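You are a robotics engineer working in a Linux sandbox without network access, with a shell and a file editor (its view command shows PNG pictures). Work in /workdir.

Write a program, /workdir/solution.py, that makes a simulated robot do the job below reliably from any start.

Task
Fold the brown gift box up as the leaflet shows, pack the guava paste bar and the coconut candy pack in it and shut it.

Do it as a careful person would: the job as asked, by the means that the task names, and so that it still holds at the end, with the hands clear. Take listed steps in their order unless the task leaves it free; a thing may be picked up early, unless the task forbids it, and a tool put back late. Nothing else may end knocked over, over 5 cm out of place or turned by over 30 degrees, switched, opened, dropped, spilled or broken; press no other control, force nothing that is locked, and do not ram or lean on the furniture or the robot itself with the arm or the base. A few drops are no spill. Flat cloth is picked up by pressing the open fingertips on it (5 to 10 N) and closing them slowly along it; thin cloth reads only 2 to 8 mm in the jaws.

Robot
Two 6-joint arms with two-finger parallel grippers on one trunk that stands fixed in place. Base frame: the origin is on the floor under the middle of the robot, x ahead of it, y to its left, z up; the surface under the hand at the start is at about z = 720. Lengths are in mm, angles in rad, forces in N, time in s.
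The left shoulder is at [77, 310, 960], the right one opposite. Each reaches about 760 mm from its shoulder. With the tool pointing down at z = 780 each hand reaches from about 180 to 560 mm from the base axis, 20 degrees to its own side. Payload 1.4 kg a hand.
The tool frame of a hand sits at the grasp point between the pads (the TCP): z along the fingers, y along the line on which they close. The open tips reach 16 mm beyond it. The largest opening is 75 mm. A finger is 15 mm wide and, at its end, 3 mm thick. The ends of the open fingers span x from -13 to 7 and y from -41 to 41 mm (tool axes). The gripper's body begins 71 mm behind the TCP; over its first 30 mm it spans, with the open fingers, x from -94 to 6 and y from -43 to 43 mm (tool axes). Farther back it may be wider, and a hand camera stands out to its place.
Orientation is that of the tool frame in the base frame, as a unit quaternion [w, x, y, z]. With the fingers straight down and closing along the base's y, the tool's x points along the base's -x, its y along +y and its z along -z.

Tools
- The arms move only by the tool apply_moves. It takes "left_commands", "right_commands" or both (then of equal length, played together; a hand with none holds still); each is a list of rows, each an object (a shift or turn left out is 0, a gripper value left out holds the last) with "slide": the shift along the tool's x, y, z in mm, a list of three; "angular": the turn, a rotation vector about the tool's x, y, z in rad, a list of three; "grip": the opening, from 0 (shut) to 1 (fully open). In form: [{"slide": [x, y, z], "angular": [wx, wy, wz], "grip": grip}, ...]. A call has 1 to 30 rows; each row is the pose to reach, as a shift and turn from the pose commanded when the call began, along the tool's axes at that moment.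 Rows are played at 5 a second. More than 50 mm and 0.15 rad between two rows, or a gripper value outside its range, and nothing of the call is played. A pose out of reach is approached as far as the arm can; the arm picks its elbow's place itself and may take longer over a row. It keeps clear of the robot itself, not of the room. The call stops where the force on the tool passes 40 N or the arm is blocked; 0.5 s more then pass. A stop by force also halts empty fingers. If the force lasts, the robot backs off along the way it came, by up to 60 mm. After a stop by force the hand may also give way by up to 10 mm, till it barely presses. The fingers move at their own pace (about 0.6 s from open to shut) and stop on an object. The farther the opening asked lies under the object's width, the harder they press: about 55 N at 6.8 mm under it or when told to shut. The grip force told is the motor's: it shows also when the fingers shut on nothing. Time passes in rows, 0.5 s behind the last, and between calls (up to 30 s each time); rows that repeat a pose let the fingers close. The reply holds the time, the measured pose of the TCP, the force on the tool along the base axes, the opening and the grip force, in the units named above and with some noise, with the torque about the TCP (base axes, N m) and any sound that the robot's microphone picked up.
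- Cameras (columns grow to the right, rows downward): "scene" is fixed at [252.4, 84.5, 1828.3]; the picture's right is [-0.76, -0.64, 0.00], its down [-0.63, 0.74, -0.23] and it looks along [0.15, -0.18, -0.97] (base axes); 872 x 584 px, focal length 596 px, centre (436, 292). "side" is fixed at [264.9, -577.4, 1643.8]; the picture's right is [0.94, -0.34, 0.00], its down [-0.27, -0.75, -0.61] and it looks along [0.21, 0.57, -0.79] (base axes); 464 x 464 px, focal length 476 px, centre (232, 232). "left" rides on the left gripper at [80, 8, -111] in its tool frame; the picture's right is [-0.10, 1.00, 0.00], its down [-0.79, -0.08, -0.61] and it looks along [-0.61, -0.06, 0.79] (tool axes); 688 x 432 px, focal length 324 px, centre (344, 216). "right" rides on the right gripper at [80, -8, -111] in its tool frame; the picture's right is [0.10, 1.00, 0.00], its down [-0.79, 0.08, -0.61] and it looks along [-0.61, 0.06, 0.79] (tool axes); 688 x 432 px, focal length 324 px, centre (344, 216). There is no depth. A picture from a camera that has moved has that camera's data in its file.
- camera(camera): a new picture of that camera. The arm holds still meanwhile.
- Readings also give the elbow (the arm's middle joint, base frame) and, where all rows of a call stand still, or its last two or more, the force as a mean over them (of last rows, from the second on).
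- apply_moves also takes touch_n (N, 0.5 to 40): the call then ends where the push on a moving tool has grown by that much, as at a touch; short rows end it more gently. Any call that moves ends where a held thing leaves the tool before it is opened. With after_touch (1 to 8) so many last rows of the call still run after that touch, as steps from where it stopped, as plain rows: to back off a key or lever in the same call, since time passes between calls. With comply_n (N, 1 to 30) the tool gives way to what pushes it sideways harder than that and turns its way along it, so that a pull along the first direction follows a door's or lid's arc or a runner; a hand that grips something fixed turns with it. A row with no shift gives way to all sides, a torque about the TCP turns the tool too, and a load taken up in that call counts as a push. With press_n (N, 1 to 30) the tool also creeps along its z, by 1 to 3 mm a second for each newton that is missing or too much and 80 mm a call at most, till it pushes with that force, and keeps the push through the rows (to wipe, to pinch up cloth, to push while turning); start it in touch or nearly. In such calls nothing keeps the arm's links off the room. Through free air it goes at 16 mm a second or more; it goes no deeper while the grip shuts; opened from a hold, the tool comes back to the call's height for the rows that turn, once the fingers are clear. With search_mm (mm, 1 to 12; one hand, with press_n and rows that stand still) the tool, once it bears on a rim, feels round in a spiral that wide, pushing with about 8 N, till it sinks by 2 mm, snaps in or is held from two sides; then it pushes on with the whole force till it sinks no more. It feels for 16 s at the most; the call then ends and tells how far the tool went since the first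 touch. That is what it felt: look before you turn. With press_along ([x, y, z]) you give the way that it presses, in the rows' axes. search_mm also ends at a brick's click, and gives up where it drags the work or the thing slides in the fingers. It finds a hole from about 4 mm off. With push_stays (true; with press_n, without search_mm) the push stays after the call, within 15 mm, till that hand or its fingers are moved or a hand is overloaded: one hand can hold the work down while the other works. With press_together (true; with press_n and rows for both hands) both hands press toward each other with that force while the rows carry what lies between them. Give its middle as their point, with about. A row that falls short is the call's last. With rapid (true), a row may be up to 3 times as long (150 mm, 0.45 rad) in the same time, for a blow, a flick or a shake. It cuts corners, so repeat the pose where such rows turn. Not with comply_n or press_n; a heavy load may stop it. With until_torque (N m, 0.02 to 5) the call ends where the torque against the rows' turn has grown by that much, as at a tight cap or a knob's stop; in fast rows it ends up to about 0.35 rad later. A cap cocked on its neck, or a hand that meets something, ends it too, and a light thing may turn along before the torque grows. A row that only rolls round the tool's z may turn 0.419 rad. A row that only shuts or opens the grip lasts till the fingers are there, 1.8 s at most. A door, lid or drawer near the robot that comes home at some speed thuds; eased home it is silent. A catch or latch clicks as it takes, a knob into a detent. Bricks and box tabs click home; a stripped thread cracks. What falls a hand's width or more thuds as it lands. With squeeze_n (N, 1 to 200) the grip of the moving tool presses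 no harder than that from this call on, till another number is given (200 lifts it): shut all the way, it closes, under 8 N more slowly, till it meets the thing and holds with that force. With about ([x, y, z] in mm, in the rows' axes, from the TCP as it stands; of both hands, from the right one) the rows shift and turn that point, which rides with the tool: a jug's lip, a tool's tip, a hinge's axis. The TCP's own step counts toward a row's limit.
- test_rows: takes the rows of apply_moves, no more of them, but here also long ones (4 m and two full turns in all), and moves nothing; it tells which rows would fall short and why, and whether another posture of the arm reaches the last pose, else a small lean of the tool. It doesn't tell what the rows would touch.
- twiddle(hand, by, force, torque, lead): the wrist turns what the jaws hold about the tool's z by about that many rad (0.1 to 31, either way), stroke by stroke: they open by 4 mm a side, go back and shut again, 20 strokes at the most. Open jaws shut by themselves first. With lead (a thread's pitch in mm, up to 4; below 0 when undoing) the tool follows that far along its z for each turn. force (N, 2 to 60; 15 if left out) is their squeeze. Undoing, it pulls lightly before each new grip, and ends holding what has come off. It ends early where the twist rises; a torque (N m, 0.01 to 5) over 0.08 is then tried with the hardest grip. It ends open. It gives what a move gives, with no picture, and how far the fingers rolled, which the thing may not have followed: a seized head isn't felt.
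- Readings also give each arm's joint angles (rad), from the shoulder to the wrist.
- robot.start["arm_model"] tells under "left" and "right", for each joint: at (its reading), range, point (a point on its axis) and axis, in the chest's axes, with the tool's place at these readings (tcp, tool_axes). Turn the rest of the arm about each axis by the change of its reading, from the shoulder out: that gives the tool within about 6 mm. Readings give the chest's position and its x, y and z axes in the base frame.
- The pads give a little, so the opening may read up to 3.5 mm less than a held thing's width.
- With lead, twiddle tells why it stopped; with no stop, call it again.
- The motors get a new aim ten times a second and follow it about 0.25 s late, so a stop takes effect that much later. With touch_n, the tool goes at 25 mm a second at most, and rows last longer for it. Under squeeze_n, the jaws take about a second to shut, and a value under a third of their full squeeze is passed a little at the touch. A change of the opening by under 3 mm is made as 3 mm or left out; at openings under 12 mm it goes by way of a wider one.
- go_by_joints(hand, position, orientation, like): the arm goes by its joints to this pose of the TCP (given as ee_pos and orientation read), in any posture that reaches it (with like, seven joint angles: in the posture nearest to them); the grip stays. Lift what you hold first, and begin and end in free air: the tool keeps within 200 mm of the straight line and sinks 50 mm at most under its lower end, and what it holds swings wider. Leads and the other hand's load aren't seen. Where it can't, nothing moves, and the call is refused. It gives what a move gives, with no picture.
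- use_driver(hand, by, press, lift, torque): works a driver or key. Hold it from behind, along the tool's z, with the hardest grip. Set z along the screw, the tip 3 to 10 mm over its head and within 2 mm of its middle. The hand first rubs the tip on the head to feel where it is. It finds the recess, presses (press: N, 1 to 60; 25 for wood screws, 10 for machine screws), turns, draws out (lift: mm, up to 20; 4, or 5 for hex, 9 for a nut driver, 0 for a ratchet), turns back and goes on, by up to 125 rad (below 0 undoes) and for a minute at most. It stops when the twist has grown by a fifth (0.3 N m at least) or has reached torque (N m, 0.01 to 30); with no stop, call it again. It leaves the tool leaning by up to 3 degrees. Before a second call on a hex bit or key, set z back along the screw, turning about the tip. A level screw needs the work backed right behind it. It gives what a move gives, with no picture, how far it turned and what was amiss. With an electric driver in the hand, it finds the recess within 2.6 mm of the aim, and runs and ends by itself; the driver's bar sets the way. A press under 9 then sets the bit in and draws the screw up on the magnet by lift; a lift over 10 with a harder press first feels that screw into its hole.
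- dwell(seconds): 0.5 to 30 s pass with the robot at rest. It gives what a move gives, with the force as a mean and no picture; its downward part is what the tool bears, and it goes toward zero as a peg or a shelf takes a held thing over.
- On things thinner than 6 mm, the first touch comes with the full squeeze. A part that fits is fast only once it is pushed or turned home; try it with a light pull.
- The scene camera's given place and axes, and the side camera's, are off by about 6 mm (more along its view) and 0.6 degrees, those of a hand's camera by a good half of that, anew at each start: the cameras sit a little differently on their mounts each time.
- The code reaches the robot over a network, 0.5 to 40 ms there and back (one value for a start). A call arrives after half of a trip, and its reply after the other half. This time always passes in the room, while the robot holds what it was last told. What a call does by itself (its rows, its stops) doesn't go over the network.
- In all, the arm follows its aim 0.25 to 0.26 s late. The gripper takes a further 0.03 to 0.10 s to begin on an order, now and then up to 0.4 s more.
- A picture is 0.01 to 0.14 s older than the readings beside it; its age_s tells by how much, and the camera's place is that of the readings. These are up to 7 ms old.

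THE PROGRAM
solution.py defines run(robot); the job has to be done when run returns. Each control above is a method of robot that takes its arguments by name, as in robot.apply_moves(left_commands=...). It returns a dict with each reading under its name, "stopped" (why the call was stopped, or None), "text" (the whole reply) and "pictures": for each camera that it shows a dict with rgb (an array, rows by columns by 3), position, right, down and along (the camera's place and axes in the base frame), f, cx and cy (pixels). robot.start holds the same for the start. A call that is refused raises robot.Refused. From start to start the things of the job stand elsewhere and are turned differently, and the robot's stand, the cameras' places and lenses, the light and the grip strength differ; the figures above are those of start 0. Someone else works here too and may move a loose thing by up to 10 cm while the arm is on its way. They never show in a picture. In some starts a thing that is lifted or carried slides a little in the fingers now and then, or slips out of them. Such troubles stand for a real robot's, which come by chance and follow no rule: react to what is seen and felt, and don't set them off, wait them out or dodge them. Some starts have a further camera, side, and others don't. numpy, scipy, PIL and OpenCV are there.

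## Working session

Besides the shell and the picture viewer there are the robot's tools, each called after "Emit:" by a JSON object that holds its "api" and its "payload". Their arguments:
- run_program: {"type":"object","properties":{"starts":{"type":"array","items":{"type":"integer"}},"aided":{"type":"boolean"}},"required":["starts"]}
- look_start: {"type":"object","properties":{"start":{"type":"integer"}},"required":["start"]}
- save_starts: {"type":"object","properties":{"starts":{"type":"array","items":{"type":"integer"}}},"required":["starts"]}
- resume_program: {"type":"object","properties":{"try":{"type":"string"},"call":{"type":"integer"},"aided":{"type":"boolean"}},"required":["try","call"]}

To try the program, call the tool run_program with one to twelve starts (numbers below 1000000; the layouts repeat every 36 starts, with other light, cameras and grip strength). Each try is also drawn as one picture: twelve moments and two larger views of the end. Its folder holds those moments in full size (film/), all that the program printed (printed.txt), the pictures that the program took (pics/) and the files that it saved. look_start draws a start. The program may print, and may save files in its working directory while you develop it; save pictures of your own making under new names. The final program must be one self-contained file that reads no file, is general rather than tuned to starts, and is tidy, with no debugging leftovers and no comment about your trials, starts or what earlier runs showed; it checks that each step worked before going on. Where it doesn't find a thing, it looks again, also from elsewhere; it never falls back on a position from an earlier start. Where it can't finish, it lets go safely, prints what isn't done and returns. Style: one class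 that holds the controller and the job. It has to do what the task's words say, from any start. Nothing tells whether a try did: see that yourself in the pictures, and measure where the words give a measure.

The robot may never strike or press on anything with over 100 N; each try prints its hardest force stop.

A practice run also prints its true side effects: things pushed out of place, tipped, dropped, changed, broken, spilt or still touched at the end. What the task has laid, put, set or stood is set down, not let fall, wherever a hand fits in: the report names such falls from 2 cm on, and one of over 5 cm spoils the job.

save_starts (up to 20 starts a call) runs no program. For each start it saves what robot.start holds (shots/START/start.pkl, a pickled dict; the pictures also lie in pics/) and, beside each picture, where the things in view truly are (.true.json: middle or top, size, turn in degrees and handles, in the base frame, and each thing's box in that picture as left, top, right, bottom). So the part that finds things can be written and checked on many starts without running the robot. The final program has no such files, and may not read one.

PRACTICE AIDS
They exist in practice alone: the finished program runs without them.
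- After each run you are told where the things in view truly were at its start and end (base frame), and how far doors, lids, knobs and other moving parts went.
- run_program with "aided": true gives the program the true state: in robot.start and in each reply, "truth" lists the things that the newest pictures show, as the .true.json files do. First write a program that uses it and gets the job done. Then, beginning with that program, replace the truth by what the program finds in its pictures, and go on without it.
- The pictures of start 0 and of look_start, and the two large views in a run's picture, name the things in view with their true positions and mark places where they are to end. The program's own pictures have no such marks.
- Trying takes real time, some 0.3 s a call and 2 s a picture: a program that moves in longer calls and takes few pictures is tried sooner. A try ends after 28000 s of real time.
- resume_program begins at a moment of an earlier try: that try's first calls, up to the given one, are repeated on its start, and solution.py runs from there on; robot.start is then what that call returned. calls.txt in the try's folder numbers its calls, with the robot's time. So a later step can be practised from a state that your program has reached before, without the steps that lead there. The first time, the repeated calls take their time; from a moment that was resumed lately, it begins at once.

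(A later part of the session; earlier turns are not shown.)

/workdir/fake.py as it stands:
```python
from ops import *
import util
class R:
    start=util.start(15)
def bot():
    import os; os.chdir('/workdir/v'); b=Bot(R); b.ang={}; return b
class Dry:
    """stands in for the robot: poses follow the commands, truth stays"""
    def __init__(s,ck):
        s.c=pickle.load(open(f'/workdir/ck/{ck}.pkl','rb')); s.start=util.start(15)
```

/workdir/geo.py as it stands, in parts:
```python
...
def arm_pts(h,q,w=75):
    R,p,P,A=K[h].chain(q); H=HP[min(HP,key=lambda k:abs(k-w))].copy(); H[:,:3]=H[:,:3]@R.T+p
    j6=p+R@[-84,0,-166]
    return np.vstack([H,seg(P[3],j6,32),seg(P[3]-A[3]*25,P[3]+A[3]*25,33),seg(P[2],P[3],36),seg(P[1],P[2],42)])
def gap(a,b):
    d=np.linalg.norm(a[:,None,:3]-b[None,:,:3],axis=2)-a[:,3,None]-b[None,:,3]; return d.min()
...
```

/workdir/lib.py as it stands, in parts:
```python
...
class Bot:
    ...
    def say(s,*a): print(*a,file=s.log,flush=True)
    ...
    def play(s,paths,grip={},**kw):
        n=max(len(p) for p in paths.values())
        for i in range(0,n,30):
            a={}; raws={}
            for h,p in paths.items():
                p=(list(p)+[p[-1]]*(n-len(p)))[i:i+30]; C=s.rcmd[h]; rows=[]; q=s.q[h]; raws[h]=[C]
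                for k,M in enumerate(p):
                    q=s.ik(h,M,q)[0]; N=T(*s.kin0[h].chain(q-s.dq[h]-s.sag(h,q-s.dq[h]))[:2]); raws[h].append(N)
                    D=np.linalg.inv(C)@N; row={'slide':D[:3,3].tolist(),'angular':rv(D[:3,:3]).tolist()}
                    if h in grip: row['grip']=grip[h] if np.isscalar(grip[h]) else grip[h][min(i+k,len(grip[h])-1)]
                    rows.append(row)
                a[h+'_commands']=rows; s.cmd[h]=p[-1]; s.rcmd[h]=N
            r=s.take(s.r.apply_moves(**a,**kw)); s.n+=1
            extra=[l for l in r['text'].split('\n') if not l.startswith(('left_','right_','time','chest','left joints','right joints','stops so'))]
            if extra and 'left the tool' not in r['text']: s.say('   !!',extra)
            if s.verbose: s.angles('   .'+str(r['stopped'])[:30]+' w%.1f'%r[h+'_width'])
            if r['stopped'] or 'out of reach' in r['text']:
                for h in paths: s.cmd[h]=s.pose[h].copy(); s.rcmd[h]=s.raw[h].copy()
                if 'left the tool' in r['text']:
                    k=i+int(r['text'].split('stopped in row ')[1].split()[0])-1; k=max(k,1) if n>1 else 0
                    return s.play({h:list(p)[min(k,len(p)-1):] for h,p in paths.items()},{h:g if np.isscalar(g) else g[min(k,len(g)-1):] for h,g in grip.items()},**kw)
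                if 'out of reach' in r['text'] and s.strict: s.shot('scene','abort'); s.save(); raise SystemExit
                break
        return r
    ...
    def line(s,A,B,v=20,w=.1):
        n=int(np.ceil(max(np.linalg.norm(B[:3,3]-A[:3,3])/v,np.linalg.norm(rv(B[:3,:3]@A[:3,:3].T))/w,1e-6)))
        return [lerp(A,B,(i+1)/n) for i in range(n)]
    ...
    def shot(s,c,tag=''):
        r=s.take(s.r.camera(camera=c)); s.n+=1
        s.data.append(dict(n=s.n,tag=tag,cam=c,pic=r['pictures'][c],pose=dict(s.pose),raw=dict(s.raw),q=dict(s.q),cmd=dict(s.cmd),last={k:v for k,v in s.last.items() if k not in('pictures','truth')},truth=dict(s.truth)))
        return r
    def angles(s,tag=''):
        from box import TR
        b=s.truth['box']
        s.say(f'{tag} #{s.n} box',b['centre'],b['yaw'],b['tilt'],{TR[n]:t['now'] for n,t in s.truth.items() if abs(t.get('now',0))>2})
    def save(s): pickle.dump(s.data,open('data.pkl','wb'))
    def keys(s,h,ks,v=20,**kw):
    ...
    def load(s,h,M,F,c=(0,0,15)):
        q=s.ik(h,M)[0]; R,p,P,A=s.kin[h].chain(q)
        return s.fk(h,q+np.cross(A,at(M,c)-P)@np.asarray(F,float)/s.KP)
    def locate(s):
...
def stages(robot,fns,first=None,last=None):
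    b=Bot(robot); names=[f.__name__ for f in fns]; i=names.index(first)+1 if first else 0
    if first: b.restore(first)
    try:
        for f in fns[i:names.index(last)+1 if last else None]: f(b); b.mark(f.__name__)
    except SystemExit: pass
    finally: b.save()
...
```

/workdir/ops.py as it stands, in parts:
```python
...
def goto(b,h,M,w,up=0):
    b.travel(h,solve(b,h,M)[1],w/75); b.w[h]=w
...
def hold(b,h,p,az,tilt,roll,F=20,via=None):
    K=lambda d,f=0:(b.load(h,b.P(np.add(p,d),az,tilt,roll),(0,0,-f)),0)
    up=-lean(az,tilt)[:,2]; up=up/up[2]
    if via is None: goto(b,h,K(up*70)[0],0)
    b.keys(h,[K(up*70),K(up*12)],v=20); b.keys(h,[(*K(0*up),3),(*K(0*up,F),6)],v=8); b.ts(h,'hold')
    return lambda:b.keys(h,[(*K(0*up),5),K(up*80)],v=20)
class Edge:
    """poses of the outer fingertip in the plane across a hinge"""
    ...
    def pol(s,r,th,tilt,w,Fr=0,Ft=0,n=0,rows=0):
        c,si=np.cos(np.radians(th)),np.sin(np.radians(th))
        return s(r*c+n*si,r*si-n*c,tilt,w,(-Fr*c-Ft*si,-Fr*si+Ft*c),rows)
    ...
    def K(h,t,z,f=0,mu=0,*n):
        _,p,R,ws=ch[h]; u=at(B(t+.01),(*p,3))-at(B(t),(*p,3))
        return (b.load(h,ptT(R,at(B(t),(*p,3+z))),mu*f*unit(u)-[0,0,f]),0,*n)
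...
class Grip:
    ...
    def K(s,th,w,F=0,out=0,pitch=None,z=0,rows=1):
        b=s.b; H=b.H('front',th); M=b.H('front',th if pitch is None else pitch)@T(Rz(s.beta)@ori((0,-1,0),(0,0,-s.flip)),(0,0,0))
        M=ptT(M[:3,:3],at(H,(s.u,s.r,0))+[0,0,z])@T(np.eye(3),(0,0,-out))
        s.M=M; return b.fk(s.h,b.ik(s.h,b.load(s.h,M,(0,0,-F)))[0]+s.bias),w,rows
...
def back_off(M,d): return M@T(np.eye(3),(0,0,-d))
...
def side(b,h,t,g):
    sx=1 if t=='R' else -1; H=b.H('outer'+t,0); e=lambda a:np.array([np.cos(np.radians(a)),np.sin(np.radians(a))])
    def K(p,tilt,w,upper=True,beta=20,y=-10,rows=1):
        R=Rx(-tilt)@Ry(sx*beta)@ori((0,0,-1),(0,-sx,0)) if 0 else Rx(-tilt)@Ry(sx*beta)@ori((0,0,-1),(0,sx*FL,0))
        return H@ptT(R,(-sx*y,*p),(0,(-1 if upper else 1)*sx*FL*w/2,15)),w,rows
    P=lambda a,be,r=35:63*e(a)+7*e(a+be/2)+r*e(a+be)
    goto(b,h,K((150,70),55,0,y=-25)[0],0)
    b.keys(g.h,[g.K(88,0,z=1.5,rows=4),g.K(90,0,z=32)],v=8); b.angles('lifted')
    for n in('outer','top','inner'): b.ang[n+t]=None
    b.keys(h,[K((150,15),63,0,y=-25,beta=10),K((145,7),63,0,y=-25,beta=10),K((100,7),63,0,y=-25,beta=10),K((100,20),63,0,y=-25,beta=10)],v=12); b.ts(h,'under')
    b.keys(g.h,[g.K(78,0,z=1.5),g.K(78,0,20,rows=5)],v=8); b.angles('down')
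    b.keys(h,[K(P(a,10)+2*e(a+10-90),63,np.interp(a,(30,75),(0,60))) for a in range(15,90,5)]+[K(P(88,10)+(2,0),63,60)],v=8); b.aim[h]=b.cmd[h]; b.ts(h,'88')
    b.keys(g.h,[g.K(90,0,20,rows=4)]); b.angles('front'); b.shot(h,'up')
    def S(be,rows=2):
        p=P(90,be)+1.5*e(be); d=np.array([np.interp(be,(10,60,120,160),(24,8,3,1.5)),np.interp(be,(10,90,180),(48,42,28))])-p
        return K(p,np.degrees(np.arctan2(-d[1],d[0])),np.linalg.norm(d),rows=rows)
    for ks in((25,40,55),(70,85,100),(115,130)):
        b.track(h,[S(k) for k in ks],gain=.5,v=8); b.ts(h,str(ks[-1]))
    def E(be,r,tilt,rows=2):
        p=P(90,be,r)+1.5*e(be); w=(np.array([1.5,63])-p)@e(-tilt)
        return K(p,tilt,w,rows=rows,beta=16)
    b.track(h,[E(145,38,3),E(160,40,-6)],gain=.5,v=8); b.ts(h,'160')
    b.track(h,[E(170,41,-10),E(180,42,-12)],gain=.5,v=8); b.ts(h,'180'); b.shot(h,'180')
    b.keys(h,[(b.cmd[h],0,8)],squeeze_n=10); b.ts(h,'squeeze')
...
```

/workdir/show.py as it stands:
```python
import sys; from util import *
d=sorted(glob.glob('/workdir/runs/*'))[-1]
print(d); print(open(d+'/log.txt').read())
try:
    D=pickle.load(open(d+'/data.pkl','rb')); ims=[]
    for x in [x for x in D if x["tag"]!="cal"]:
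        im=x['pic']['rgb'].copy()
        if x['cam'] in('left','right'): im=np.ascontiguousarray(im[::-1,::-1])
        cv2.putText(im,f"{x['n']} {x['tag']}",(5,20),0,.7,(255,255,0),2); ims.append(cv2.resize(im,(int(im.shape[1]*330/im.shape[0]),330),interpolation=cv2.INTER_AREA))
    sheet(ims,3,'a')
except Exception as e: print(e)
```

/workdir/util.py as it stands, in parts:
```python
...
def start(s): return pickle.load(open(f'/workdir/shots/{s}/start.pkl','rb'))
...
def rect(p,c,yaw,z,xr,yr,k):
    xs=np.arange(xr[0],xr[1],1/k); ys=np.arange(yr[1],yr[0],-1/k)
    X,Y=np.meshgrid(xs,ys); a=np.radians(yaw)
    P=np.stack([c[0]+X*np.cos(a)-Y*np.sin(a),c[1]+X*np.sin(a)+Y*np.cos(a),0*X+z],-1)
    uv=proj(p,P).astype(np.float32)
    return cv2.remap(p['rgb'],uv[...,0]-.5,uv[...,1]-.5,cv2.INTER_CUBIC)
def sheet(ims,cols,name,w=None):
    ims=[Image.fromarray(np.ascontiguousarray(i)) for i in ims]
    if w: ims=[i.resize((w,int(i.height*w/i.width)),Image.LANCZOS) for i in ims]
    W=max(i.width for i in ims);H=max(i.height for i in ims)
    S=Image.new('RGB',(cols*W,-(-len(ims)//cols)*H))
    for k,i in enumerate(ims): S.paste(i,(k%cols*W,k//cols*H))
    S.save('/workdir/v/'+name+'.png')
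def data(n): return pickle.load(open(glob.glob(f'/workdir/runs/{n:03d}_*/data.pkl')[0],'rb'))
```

Emit:
{"api": "resume_program", "payload": {"try": "042_start15", "call": 104, "aided": true}}

```text
start 15: the program ran to its end; ended at 283 s after 34 calls; force stops 0; side effects: sweets box right side is still touched; sweets box right inner is still touched; sweets box left back ear is still touched; picture: runs/043_start15/film.png
truly, at the start (base frame, mm): brown gift box middle [361.0, -76.0, 721.0], turned -96.0 degrees; guava paste bar middle [310.0, 324.0, 730.0], turned -55.0 degrees; brown gift box inside top [365.0, -77.0, 723.0], turned -96.0 degrees; coconut candy pack middle [317.0, -425.0, 729.0], turned -29.0 degrees; brown gift box left wall top middle [378.0, 78.0, 721.0], turned to -0.0 degrees (shut 90.0, open 0.0); brown gift box left front ear middle [292.0, 40.0, 721.0], turned to -0.0 degrees (shut 90.0, open 0.0); brown gift box left inner wall middle [382.0, 111.0, 721.0], turned to -0.0 degrees (shut 90.0, open 0.0); brown gift box left outer wall middle [374.0, 43.0, 721.0], turned to -0.0 degrees (shut 90.0, open 0.0); brown gift box right outer wall middle [347.0, -195.0, 721.0], turned to -0.0 degrees (shut 90.0, open 0.0); brown gift box right wall top middle [343.0, -230.0, 721.0], turned to -0.0 degrees (shut 90.0, open 0.0); brown gift box right inner wall middle [340.0, -264.0, 721.0], turned to -0.0 degrees (shut 90.0, open 0.0); brown gift box left back ear middle [454.0, 22.0, 721.0], turned to 0.0 degrees (shut 90.0, open 0.0); brown gift box right front ear middle [268.0, -174.0, 721.0], turned to -0.0 degrees (shut 90.0, open 0.0); brown gift box right back ear middle [430.0, -192.0, 721.0], turned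 to 0.0 degrees (shut 90.0, open 0.0); brown gift box front wall middle [279.0, -67.0, 721.0], turned to 0.0 degrees (shut 90.0, open 0.0); brown gift box back wall middle [443.0, -85.0, 721.0], turned to -0.0 degrees (shut 90.0, open 0.0)
truly, at the end (base frame, mm): brown gift box middle [430.0, 3.0, 721.0], turned -87.0 degrees; guava paste bar middle [310.0, 324.0, 730.0], turned -55.0 degrees; brown gift box inside top [434.0, 3.0, 723.0], turned -87.0 degrees; coconut candy pack middle [317.0, -425.0, 729.0], turned -29.0 degrees; brown gift box right inner wall middle [435.0, -78.0, 758.0], turned to 120.9 degrees (shut 90.0, open 0.0); brown gift box right outer wall middle [436.0, -85.0, 753.0], turned to 90.4 degrees (shut 90.0, open 0.0); brown gift box right wall top middle [435.0, -82.0, 786.0], turned to 56.1 degrees (shut 90.0, open 0.0); brown gift box right front ear middle [403.0, -84.0, 754.0], turned to 89.9 degrees (shut 90.0, open 0.0); brown gift box left back ear middle [481.0, 113.0, 751.0], turned to 2.2 degrees (shut 90.0, open 0.0); brown gift box right back ear middle [471.0, -80.0, 756.0], turned to 90.0 degrees (shut 90.0, open 0.0); brown gift box left lid wing middle [499.0, 107.0, 832.0], turned to 0.9 degrees (shut 90.0, open 0.0); brown gift box left outer wall middle [423.0, 122.0, 722.0], turned to 0.1 degrees (shut 90.0, open 0.0); brown gift box front wall middle [375.0, -1.0, 752.0], turned to 82.8 degrees (shut 90.0, open 0.0); brown gift box back wall middle [488.0, 6.0, 752.0], turned to 78.0 degrees (shut 90.0, open 0.0); brown gift box left wall top middle [421.0, 157.0, 722.0], turned to 0.1 degrees (shut 90.0, open 0.0); brown gift box lid middle [506.0, 7.0, 832.0], turned to -0.5 degrees (shut 90.0, open 0.0)
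truly, parts that move: brown gift box left wall top turns from 90 (shut) to 0 (open) degrees: -0 at the start, -0 to 0.1 on the way, 0.1 at the end; brown gift box left front ear turns from 90 (shut) to 0 (open) degrees: -0 at the start, -0 to -0 on the way, 0 at the end; brown gift box left inner wall turns from 90 (shut) to 0 (open) degrees: -0 at the start, -0 to 0.2 on the way, 0.2 at the end; brown gift box left outer wall turns from 90 (shut) to 0 (open) degrees: -0 at the start, -0 to 0.3 on the way, 0.1 at the end; brown gift box right outer wall turns from 90 (shut) to 0 (open) degrees: -0 at the start, -0 to 90.4 on the way, 90.4 at the end; brown gift box right wall top turns from 90 (shut) to 0 (open) degrees: -0 at the start, -0 to 72.7 on the way, 56.1 at the end; brown gift box right inner wall turns from 90 (shut) to 0 (open) degrees: -0 at the start, -0 to 122.9 on the way, 120.9 at the end; brown gift box left back ear turns from 90 (shut) to 0 (open) degrees: 0 at the start, -4.6 to 2.2 on the way, 2.2 at the end
```

```bash
cd /workdir; python3 show.py | cut -c1-190
```

```text
/workdir/runs/043_start15
lifted #106 box [428.0, -2.0, 737.0] -89.0 17 {'fearR': 90.0, 'bearR': 83.8, 'front': 71.5, 'back': 75.6, 'tuck': 19.8}
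under #107 right pt [191.8 -22.8  17.7] off aim [ 3.8  2.2 -3.8] push [-0.8 -0.5  0.3] w 0.0
      #107 box [427.0, 4.0, 737.0] -89.0 16 {'outerR': 5.2, 'topR': 2.8, 'innerR': 2.4, 'fearR': 89.9, 'bearR': 83.8, 'front': 72.7, 'back': 75.1, 'tuck': 19.8}
down #108 box [428.0, 3.0, 721.0] -88.0 0 {'outerR': 10.2, 'topR': 5.9, 'innerR': 5.3, 'fearR': 89.9, 'bearR': 83.8, 'front': 77.1, 'back': 74.6, 'tuck': 19.8}
88 #109 right pt [102.2  -9.2  79.6] off aim [1.6 0.8 0.3] push [-1.5  0.6 -0.2] w 60.0
      #109 box [428.0, 3.0, 722.0] -88.0 0 {'outerR': 85.7, 'topR': 6.8, 'innerR': 6.0, 'fearR': 89.9, 'bearR': 88.0, 'front': 76.9, 'back': 74.6, 'tuck': 19.8}
front #110 box [428.0, 3.0, 721.0] -88.0 0 {'outerR': 86.0, 'topR': 6.5, 'innerR': 5.7, 'fearR': 89.9, 'bearR': 88.1, 'front': 88.7, 'back': 74.6, 'tuck': 19.8}
55 #114 right pt [80.  -9.8 69. ] off aim [ 2.7  0.2 -0. ] push [-2.2  0.4 -1.9] w 61.0
      #114 box [428.0, 3.0, 721.0] -88.0 0 {'outerR': 90.4, 'topR': 36.3, 'innerR': 13.0, 'fearR': 90.2, 'bearR': 91.0, 'front': 88.8, 'back': 74.6, 'tuck': 19.8}
100 #117 right pt [69.2 -9.3 56.8] off aim [-1.   0.7  3.7] push [-0.9  0.6 -2.4] w 49.8
      #117 box [428.0, 3.0, 721.0] -88.0 0 {'outerR': 90.4, 'topR': 68.2, 'innerR': 24.3, 'fearR': 90.1, 'bearR': 97.2, 'front': 88.8, 'back': 74.8, 'tuck': 19.8}
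130 #119 right pt [68.9 -7.1 48.7] off aim [-3.4  2.9  7. ] push [-0.7  1.6 -5.6] w 37.8
      #119 box [428.0, 3.0, 721.0] -88.0 0 {'outerR': 90.4, 'topR': 68.8, 'innerR': 49.6, 'fearR': 90.1, 'bearR': 97.9, 'front': 88.8, 'back': 74.9, 'tuck': 19.8}
160 #121 right pt [76.3 -6.4 35.7] off aim [-3.2  3.6  5.6] push [ 0.6  0.4 -3.6] w 25.5
      #121 box [428.0, 3.0, 721.0] -88.0 0 {'outerR': 88.9, 'topR': 60.9, 'innerR': 96.5, 'fearR': 90.0, 'bearR': 89.1, 'front': 88.9, 'back': 74.9, 'tuck': 19.8}
   !! ['the right forearm leant on something, up to 4 N']
180 #125 right pt [79.8 -3.9 35.5] off aim [-8.7  6.1 11. ] push [ 1.9  1.4 -7. ] w 18.0
      #125 box [430.0, 4.0, 722.0] -88.0 0 {'outerR': 90.3, 'topR': 46.5, 'innerR': 122.9, 'fearR': 90.0, 'bearR': 89.9, 'front': 88.8, 'back': 75.6, 'tuck': 19.8}
squeeze #127 right pt [79.9 -3.9 35.3] off aim [-8.7  6.1 10.9] push [ 1.9  1.4 -6.9] w 18.0
      #127 box [430.0, 4.0, 721.0] -88.0 0 {'outerR': 90.3, 'topR': 46.7, 'innerR': 122.8, 'fearR': 90.0, 'bearR': 89.9, 'front': 88.8, 'back': 75.9, 'tuck': 19.8}
== mark roll call 128
holder off #129 box [434.0, 2.0, 721.0] -88.0 0 {'outerR': 90.3, 'topR': 49.3, 'innerR': 122.4, 'fearR': 89.9, 'bearR': 89.9, 'front': 83.2, 'back': 76.5, 'tuck': 19.8}
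behind #132 left pt [-57.7 125.5  94.3] off aim [37.3 41.1 74.8] push [-13.2 -10.3 -10.7] w 0.0
      #132 box [434.0, 2.0, 721.0] -88.0 0 {'outerR': 90.4, 'topR': 52.3, 'innerR': 121.9, 'fearR': 89.9, 'bearR': 89.9, 'front': 83.0, 'back': 77.3, 'tuck': 19.8}
65 #133 left pt [-72.   75.6  45. ] off aim [18.   4.6 19.5] push [-13.9  -8.1  -6.5] w 0.0
      #133 box [434.0, 2.0, 721.0] -88.0 0 {'outerR': 90.4, 'topR': 53.5, 'innerR': 121.4, 'fearR': 90.0, 'bearR': 89.9, 'front': 82.9, 'back': 77.6, 'tuck': 19.8}
75 #134 left pt [-76.2  76.7  45. ] off aim [13.8 10.1 16.4] push [-14.2  -7.7  -6.2] w 0.0
      #134 box [434.0, 2.0, 721.0] -88.0 0 {'outerR': 90.4, 'topR': 53.7, 'innerR': 121.3, 'fearR': 90.0, 'bearR': 89.9, 'front': 82.9, 'back': 77.7, 'tuck': 19.8}
85 #135 left pt [-77.7  74.6  49.5] off aim [12.3 13.  18.8] push [-14.1  -8.1  -6.5] w 0.0
      #135 box [433.0, 2.0, 721.0] -88.0 0 {'outerR': 90.4, 'topR': 55.1, 'innerR': 121.3, 'fearR': 89.9, 'bearR': 90.0, 'front': 82.9, 'back': 77.8, 'tuck': 19.8}
92 #136 left pt [-77.9  70.7  50.7] off aim [12.1 12.8 19. ] push [-14.5  -9.1  -6.5] w 0.0
      #136 box [431.0, 3.0, 721.0] -87.0 0 {'outerR': 90.4, 'topR': 55.7, 'innerR': 121.1, 'fearR': 89.9, 'bearR': 90.0, 'front': 82.9, 'back': 77.9, 'tuck': 19.8}
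96 #137 left pt [-77.8  68.7  50.6] off aim [12.2 12.9 18.5] push [-14.6  -9.3  -6.4] w 0.0
      #137 box [430.0, 3.0, 721.0] -87.0 0 {'outerR': 90.4, 'topR': 56.1, 'innerR': 120.9, 'bearL': 2.2, 'fearR': 89.9, 'bearR': 90.0, 'front': 82.8, 'back': 78.0, 'tuck': 19.8}
== mark prop call 138
```

View /workdir/v/a.png

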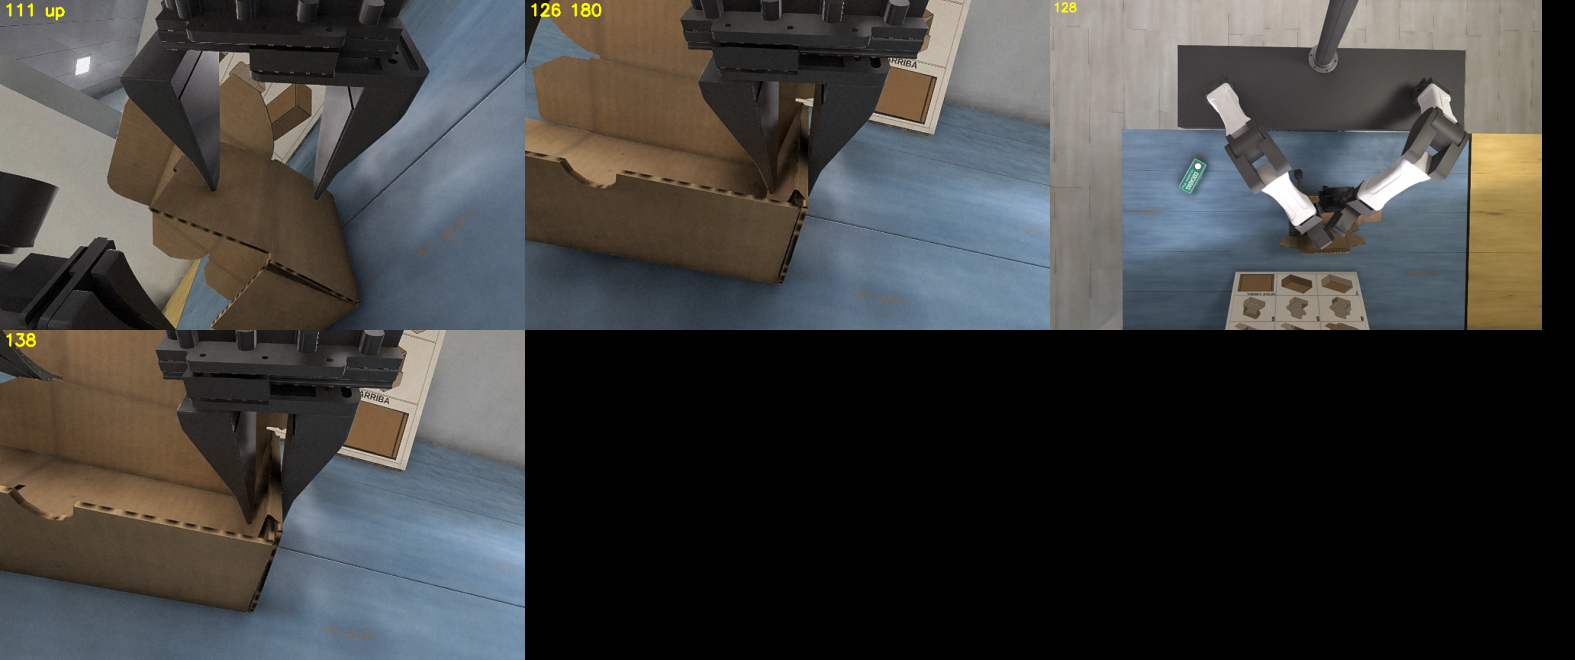

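View /workdir/runs/043_start15/film.png

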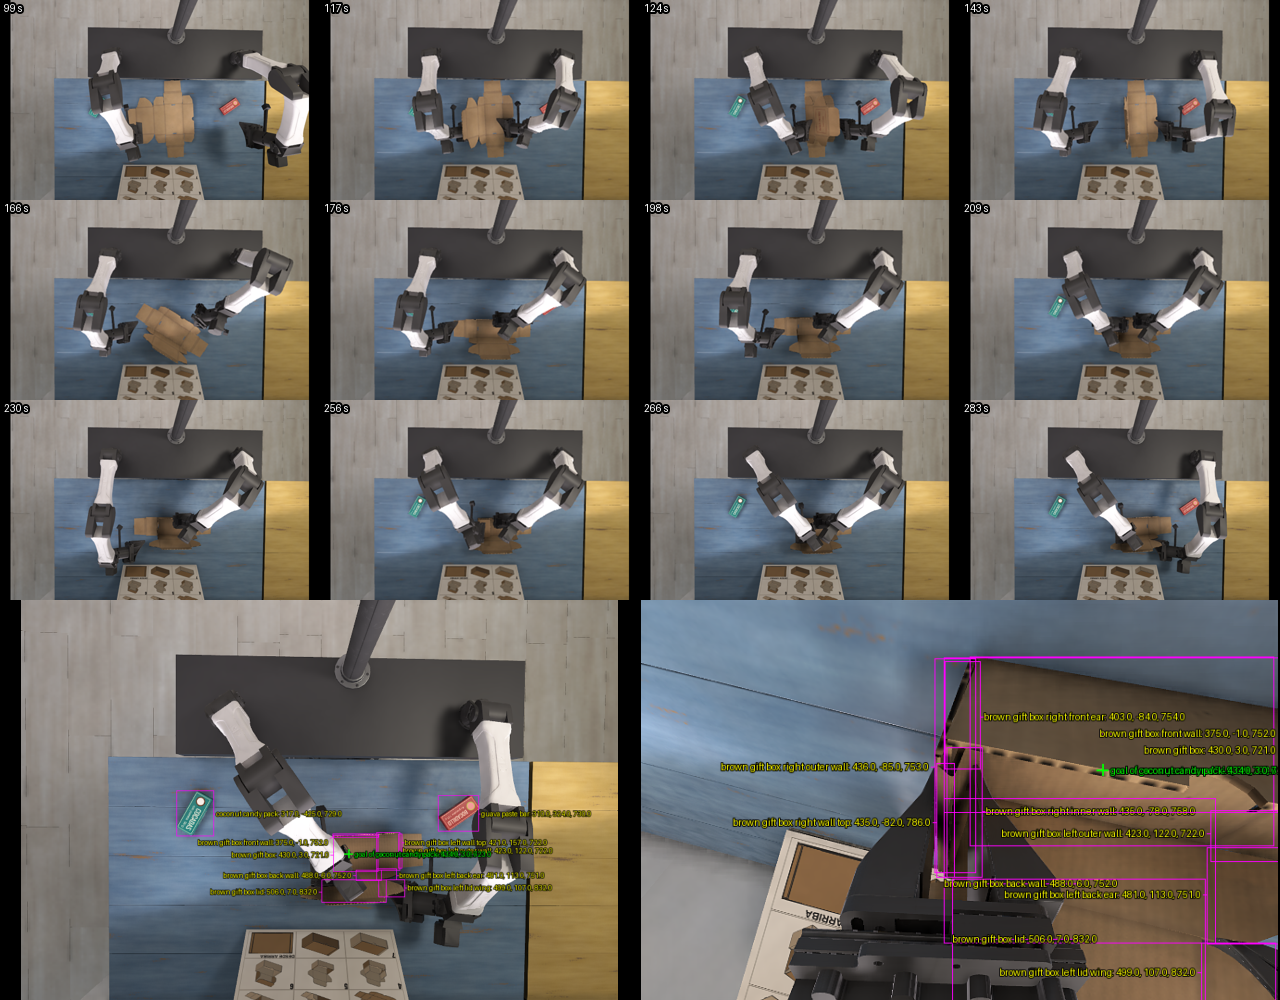

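```bash
cd /workdir; cat > t.py <<'E'
from fake import *
import geo
b=bot(); D=util.data(43)
for d in D[-2:]:
  for h in('left','right'):
    q=d['q'][h]; print(d['n'],h,(q-b.dq[h]).round(2).tolist(),(b.ik(h,d['cmd'][h],q)[0]-b.dq[h]).round(2).tolist())
  print('gap',geo.gap(*[geo.arm_pts(h,d['q'][h],20) for h in('left','right')]))
print(b.kin['left'].rng)
E
python3 t.py
```

```text
128 left [0.65, 0.59, 1.88, 0.39, 1.31, -0.94] [0.66, 0.7, 1.95, 0.47, 1.34, -0.94]
128 right [0.64, 0.76, 1.62, 0.57, 1.89, 0.56] [0.64, 0.81, 1.65, 0.57, 1.91, 0.56]
gap 10.562675171873103
138 left [0.13, 1.11, 1.33, 0.44, 0.52, 0.14] [0.09, 1.18, 1.41, 0.61, 0.66, 0.02]
138 right [0.65, 0.77, 1.62, 0.55, 1.92, 0.56] [0.64, 0.81, 1.65, 0.57, 1.91, 0.56]
gap 112.48380210543174
[[-2.6  3. ]
 [-1.5  2.1]
 [ 0.   3.1]
 [-1.5  1.5]
 [ 0.   3.1]
 [-2.1  2.1]]
```

View /workdir/v/ov0.png

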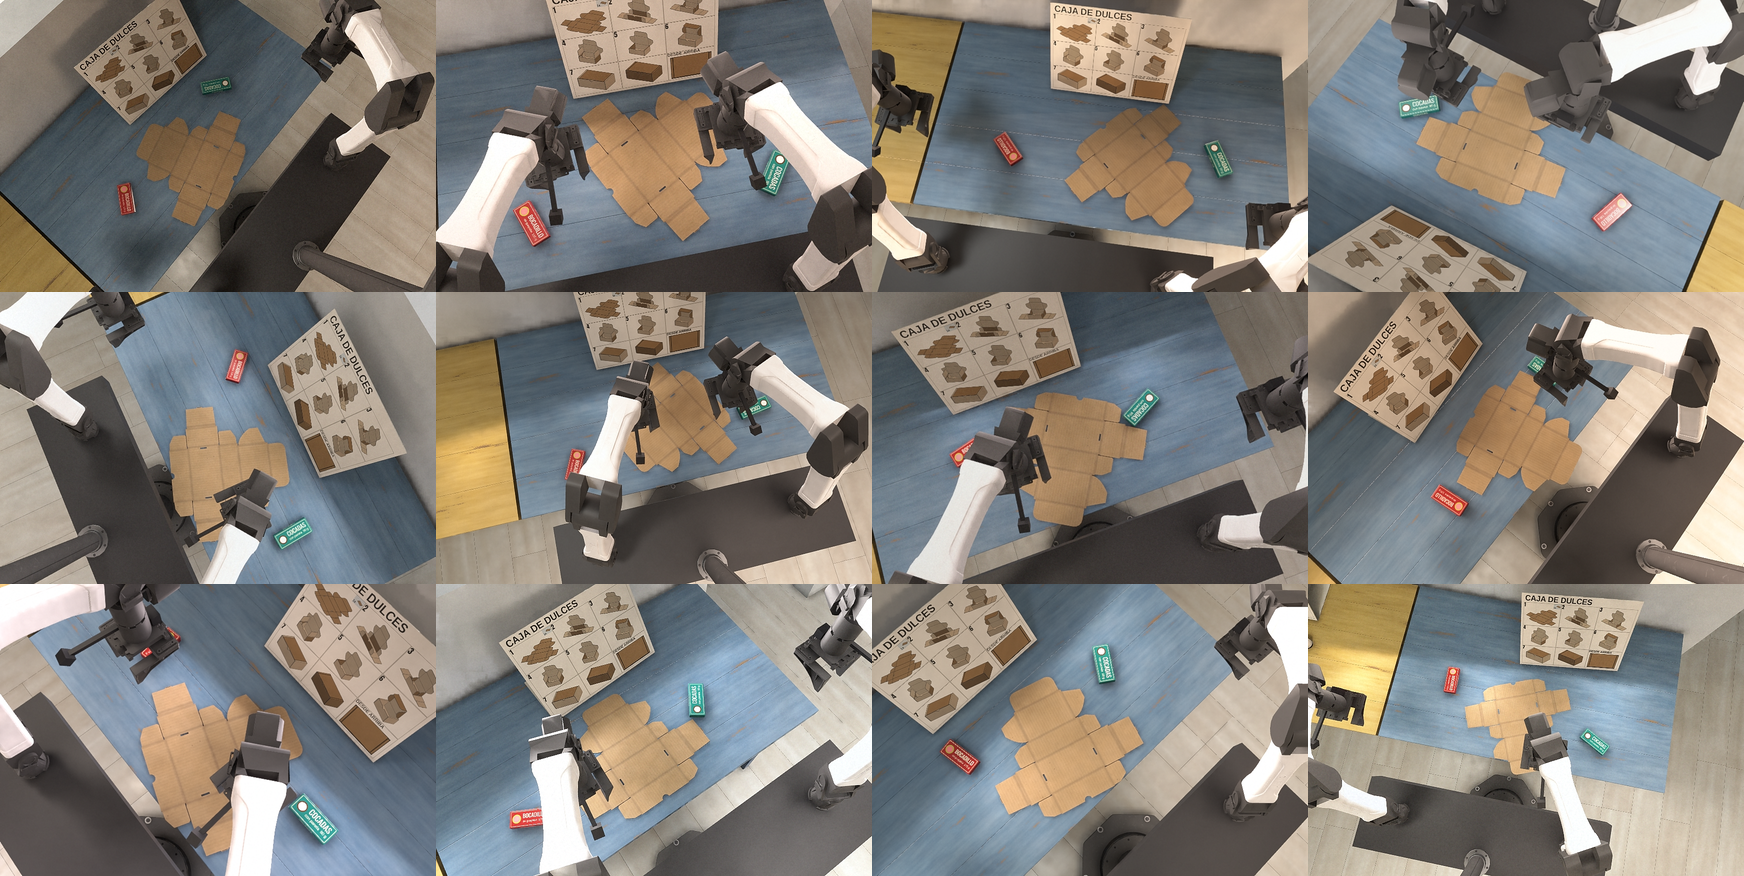

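```bash
cd /workdir; cat > t.py <<'E'
from util import *
ims=[]
for s in range(36):
    p=start(s)['pictures']['scene']
    im=rect(p,(0,0),-90,720,(-560,560),(100,860),.27)
    for x in range(200,900,100):
        v=int((860-x)*.27); cv2.line(im,(0,v),(302,v),(255,255,0) if x in(400,600) else (90,90,0),1)
    cv2.line(im,(151,0),(151,205),(90,90,0),1)
    cv2.putText(im,str(s),(3,18),0,.6,(255,0,0),2); ims.append(im)
sheet(ims,6,'b')
E
python3 t.py
```

```text
(no output)
```

View /workdir/v/b.png

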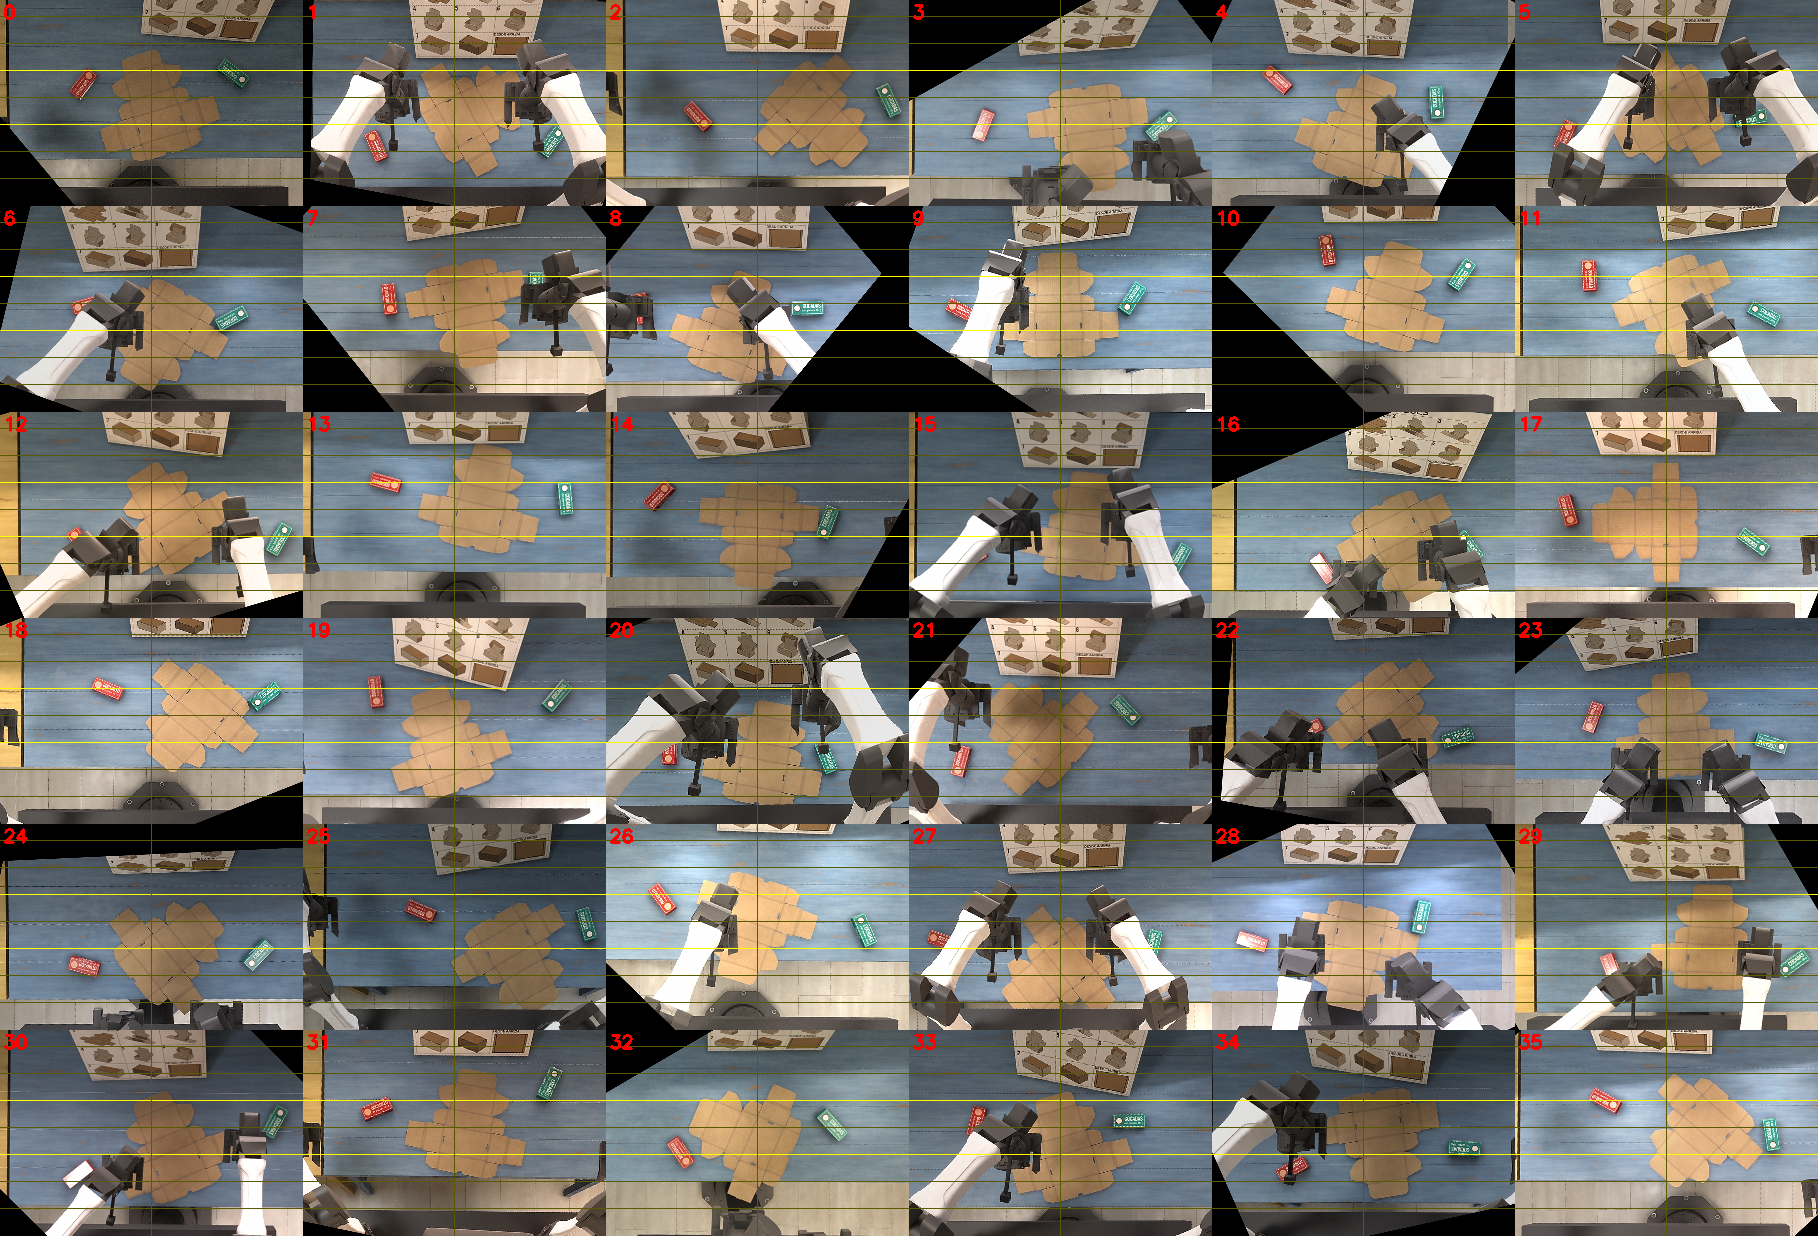

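```bash
cd /workdir; ls runs/043_start15/film runs/043_start15/pics; python3 - <<'E'
from PIL import Image; import glob
f=sorted(glob.glob('/workdir/runs/043_start15/film/*'))
im=Image.open([x for x in f if x.endswith(('png','jpg'))][-1]); print(im.size,f[-1]); 
w,h=im.size; im.crop((int(w*.35),int(h*.4),int(w*.9),int(h*.95))).resize((1100,740),Image.LANCZOS).save('/workdir/v/b.png')
E
```

```text
runs/043_start15/film:
00_99s.png
01_117s.png
02_124s.png
03_143s.png
04_166s.png
05_176s.png
06_198s.png
07_209s.png
08_230s.png
09_256s.png
10_266s.png
11_283s.png

runs/043_start15/pics:
135_scene.json
135_scene.png
143_right.json
143_right.png
159_right.json
159_right.png
161_scene.json
161_scene.png
172_right.json
172_right.png
(640, 400) /workdir/runs/043_start15/film/11_283s.png
```

View /workdir/v/b.png

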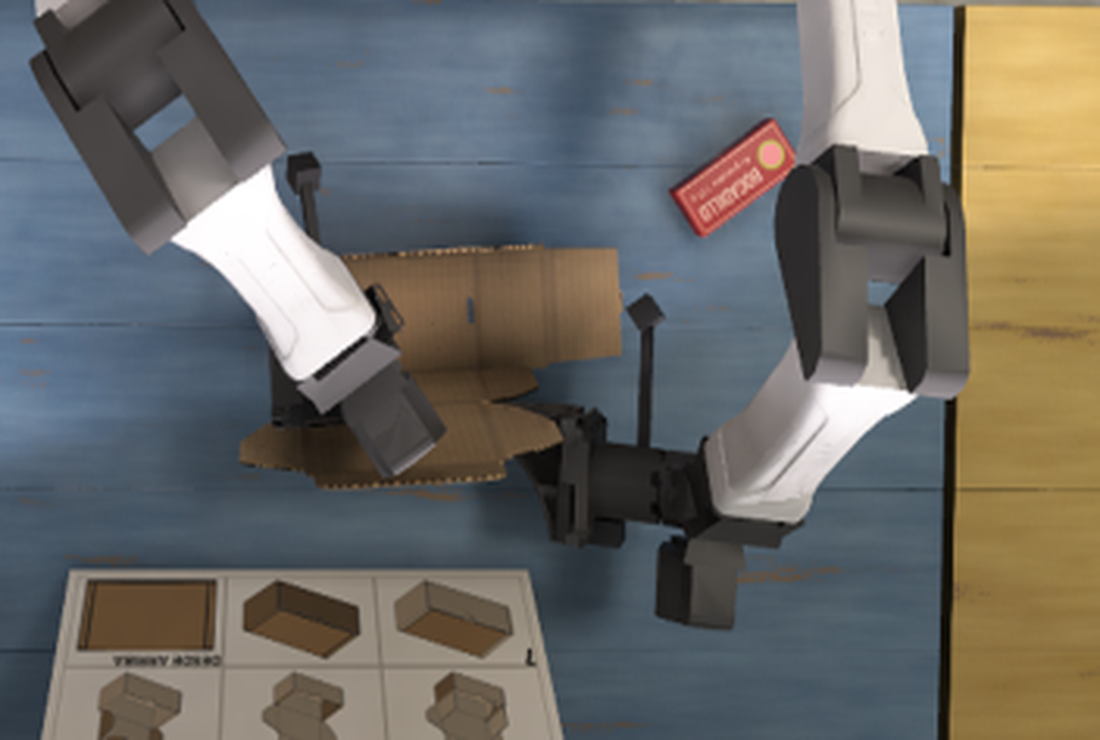

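```bash
cd /workdir; cat > t.py <<'E'
from fake import *
b=bot(); D=util.data(43)
for d in D:
  for h in('left','right'):
    print(d['n'],h,'dq',(b.ik(h,d['cmd'][h],d['q'][h])[0]-d['q'][h]).round(3).tolist(),'F',d['last'][h+'_ft_force'],d['last'][h+'_moment'])
print(D[1]['last']['text'])
E
python3 t.py; tail -20 runs/043_start15/calls.txt
```

```text
111 left dq [0.002, 0.104, 0.06, 0.073, 0.032, -0.001] F [-1.9, 1.2, 20.1] [-0.35, -0.07, 0.06]
111 right dq [0.004, 0.009, 0.011, 0.003, 0.0, 0.001] F [0.0, -1.2, -0.4] [0.02, 0.02, 0.01]
126 left dq [0.005, 0.111, 0.062, 0.085, 0.03, -0.001] F [-0.6, -0.2, -1.7] [0.15, 0.01, 0.03]
126 right dq [0.0, 0.047, 0.034, 0.005, 0.02, -0.008] F [3.0, 2.3, 5.6] [0.14, 0.13, -0.03]
128 left dq [0.005, 0.111, 0.062, 0.085, 0.03, -0.001] F [0.6, 0.4, 0.3] [0.09, 0.02, 0.05]
128 right dq [0.0, 0.045, 0.034, 0.005, 0.022, -0.008] F [-1.5, 0.7, 5.8] [0.26, 0.1, -0.02]
138 left dq [-0.048, 0.072, 0.082, 0.171, 0.141, -0.121] F [-3.1, -1.3, 0.7] [-0.01, -0.03, 0.05]
138 right dq [-0.002, 0.04, 0.029, 0.019, -0.012, 0.002] F [-0.4, -1.1, 6.3] [0.17, 0.02, 0.02]
time: 263.7
left_ee_pos: [379.2, 45.3, 782.5]
left_orientation: [0.155, 0.715, 0.673, -0.107]
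left_ft_force: [-0.6, -0.2, -1.7]
left_moment: [0.15, 0.01, 0.03]
left_width: 2.5
left_grasp_force: 58.3
left_joint angles: [0.653, 0.59, 0.0, 1.885, 0.386, 1.311, -0.942]
left_elbow: [193.0, 199.1, 1179.1]
right_ee_pos: [417.0, -68.8, 773.6]
right_orientation: [0.169, -0.023, 0.982, -0.075]
right_ft_force: [3.0, 2.3, 5.6]
right_moment: [0.14, 0.13, -0.03]
right_width: 18.0
right_grasp_force: 9.9
right_joint angles: [0.644, 0.759, 0.0, 1.62, 0.567, 1.89, 0.565]
right_elbow: [221.2, -179.0, 1151.0]
right joints allow a turn about the tool's z of: [1.396, -2.618]
the right forearm leant on something, up to 4 N
chest position: [-0.1, -0.2, 960.0]
chest axes: [[1.0, 0.0, 0.0001], [0.0, 1.0, 0.0], [-0.0001, 0.0, 1.0]]
119 257.0 s apply_moves
120 258.6 s apply_moves
121 259.5 s apply_moves
122 260.5 s apply_moves
123 261.6 s apply_moves
124 263.0 s apply_moves
125 263.7 s apply_moves
126 263.7 s camera
127 265.8 s apply_moves
128 265.9 s camera
129 269.4 s apply_moves
130 270.5 s apply_moves
131 274.9 s apply_moves
132 276.6 s apply_moves
133 279.5 s apply_moves
134 280.3 s apply_moves
135 281.7 s apply_moves
136 282.4 s apply_moves
137 283.1 s apply_moves
138 283.1 s camera
```

```bash
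cd /workdir; python3 - <<'E'
s=open('lib.py').read()
old=s[s.index("                for h in paths: s.cmd[h]=s.pose[h].copy()"):s.index("                if 'out of reach' in r['text'] and s.strict")]
new='''                held={h:[s.cmd[h]] for h in s.cmd if h not in paths and np.linalg.norm(s.cmd[h][:3,3]-s.pose[h][:3,3])>8}
                for h in s.cmd: s.cmd[h]=s.pose[h].copy(); s.rcmd[h]=s.raw[h].copy()
                if 'left the tool' in r['text']:
                    k=i+int(r['text'].split('stopped in row ')[1].split()[0])-1; k=max(k,1) if n>1 else 0; s.say('   (left the tool)')
                    return s.play({**held,**{h:list(p)[min(k,len(p)-1):] for h,p in paths.items()}},{h:g if np.isscalar(g) else g[min(k,len(g)-1):] for h,g in grip.items()},**kw)
'''
open('lib.py','w').write(s.replace(old,new))
s=open('ops.py').read()
i=s.index("    for ks in((25,40,55)"); j=s.index("FL=-1")
s=s[:i]+'''    for ks in((25,40,55),(70,85,100),(115,130),(145,160),(170,),(178,)):
        b.track(h,[S(k) for k in ks],gain=.5,v=8); b.ts(h,str(ks[-1]))
    b.shot(h,'180')
    b.keys(h,[(b.cmd[h],9,4)]); b.ts(h,'9')
    b.keys(h,[(S(178)[0],30,4)]); b.angles('open'); b.keys(h,[(back_off(S(178)[0],70),30)]); b.angles('out'); b.shot(h,'done')
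'''+s[j:]
s=s.replace("def K(p,tilt,w,upper=True,beta=20,y=-10,rows=1)","def K(p,tilt,w,upper=True,beta=24,y=-15,rows=1)")
open('ops.py','w').write(s)
E
cat > solution.py <<'E'
import sys; sys.path.insert(0,'/workdir')
from ops import *
def lifts(b): pass
def back2(b):
    P=b.P; h='right'
    free=hold(b,'left',(0,-10,3),90,48,-90)
    E=Edge(b,h,'back',0)
    goto(b,h,E(260,80,55,0)[0],0)
    b.keys(h,[E(250,20,63,0),E(235,5,63,0),E(195,5,63,0)]); b.ts(h,'under')
    b.keys(h,[E(*p,63,0) for p in((150,30),(120,80),(92,112),(54,78),(30,46))],v=12); b.ts(h,'plough')
    W=lambda t:E.pol(54,t,63-max(t-70,0)*.4,0,n=3)
    b.keys(h,[W(t) for t in range(70,140,10)]+[W(138)],v=8); b.ts(h,'arc')
    for t,F in((137,6),(139,10),(141,13),(143,16),(146,18),(148,20)):
        M=W(t)[0]; b.keys(h,[(b.load(h,M,b.B[:3,:3]@[0,.45*F,-.9*F]),0,4)]); b.aim[h]=M; b.ts(h,'top%d'%F)
    b.dwell(4); b.ts(h,'held'); b.shot(h)
    b.keys(h,[(*W(145),5)]+[W(t) for t in(135,125,110,95,80,70)]+[E(80,45,63,0),E(150,60,55,0)],v=12); b.angles('rel')
    free(); b.ang['back']=80; b.shot('scene'); b.locate(); b.angles('free')
def run(robot): stages(robot,[lifts,back2],'lifts')
E
python3 dry.py 2>&1| cut -c1-200 | tail
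```

```text
call 50 ['back2:6', 'hold:24', 'keys:122'] left near front 1 .. left near table -37 8
call 52 ['back2:9', 'keys:122'] right near table 2 .. right near table 2 1
call 60 ['back2:14', 'keys:122'] right near lid 2 .. right near lid 2 1
call 62 ['back2:17', '<lambda>:25', 'keys:122'] left near table -29 .. left near front -2 3
mark back2
```

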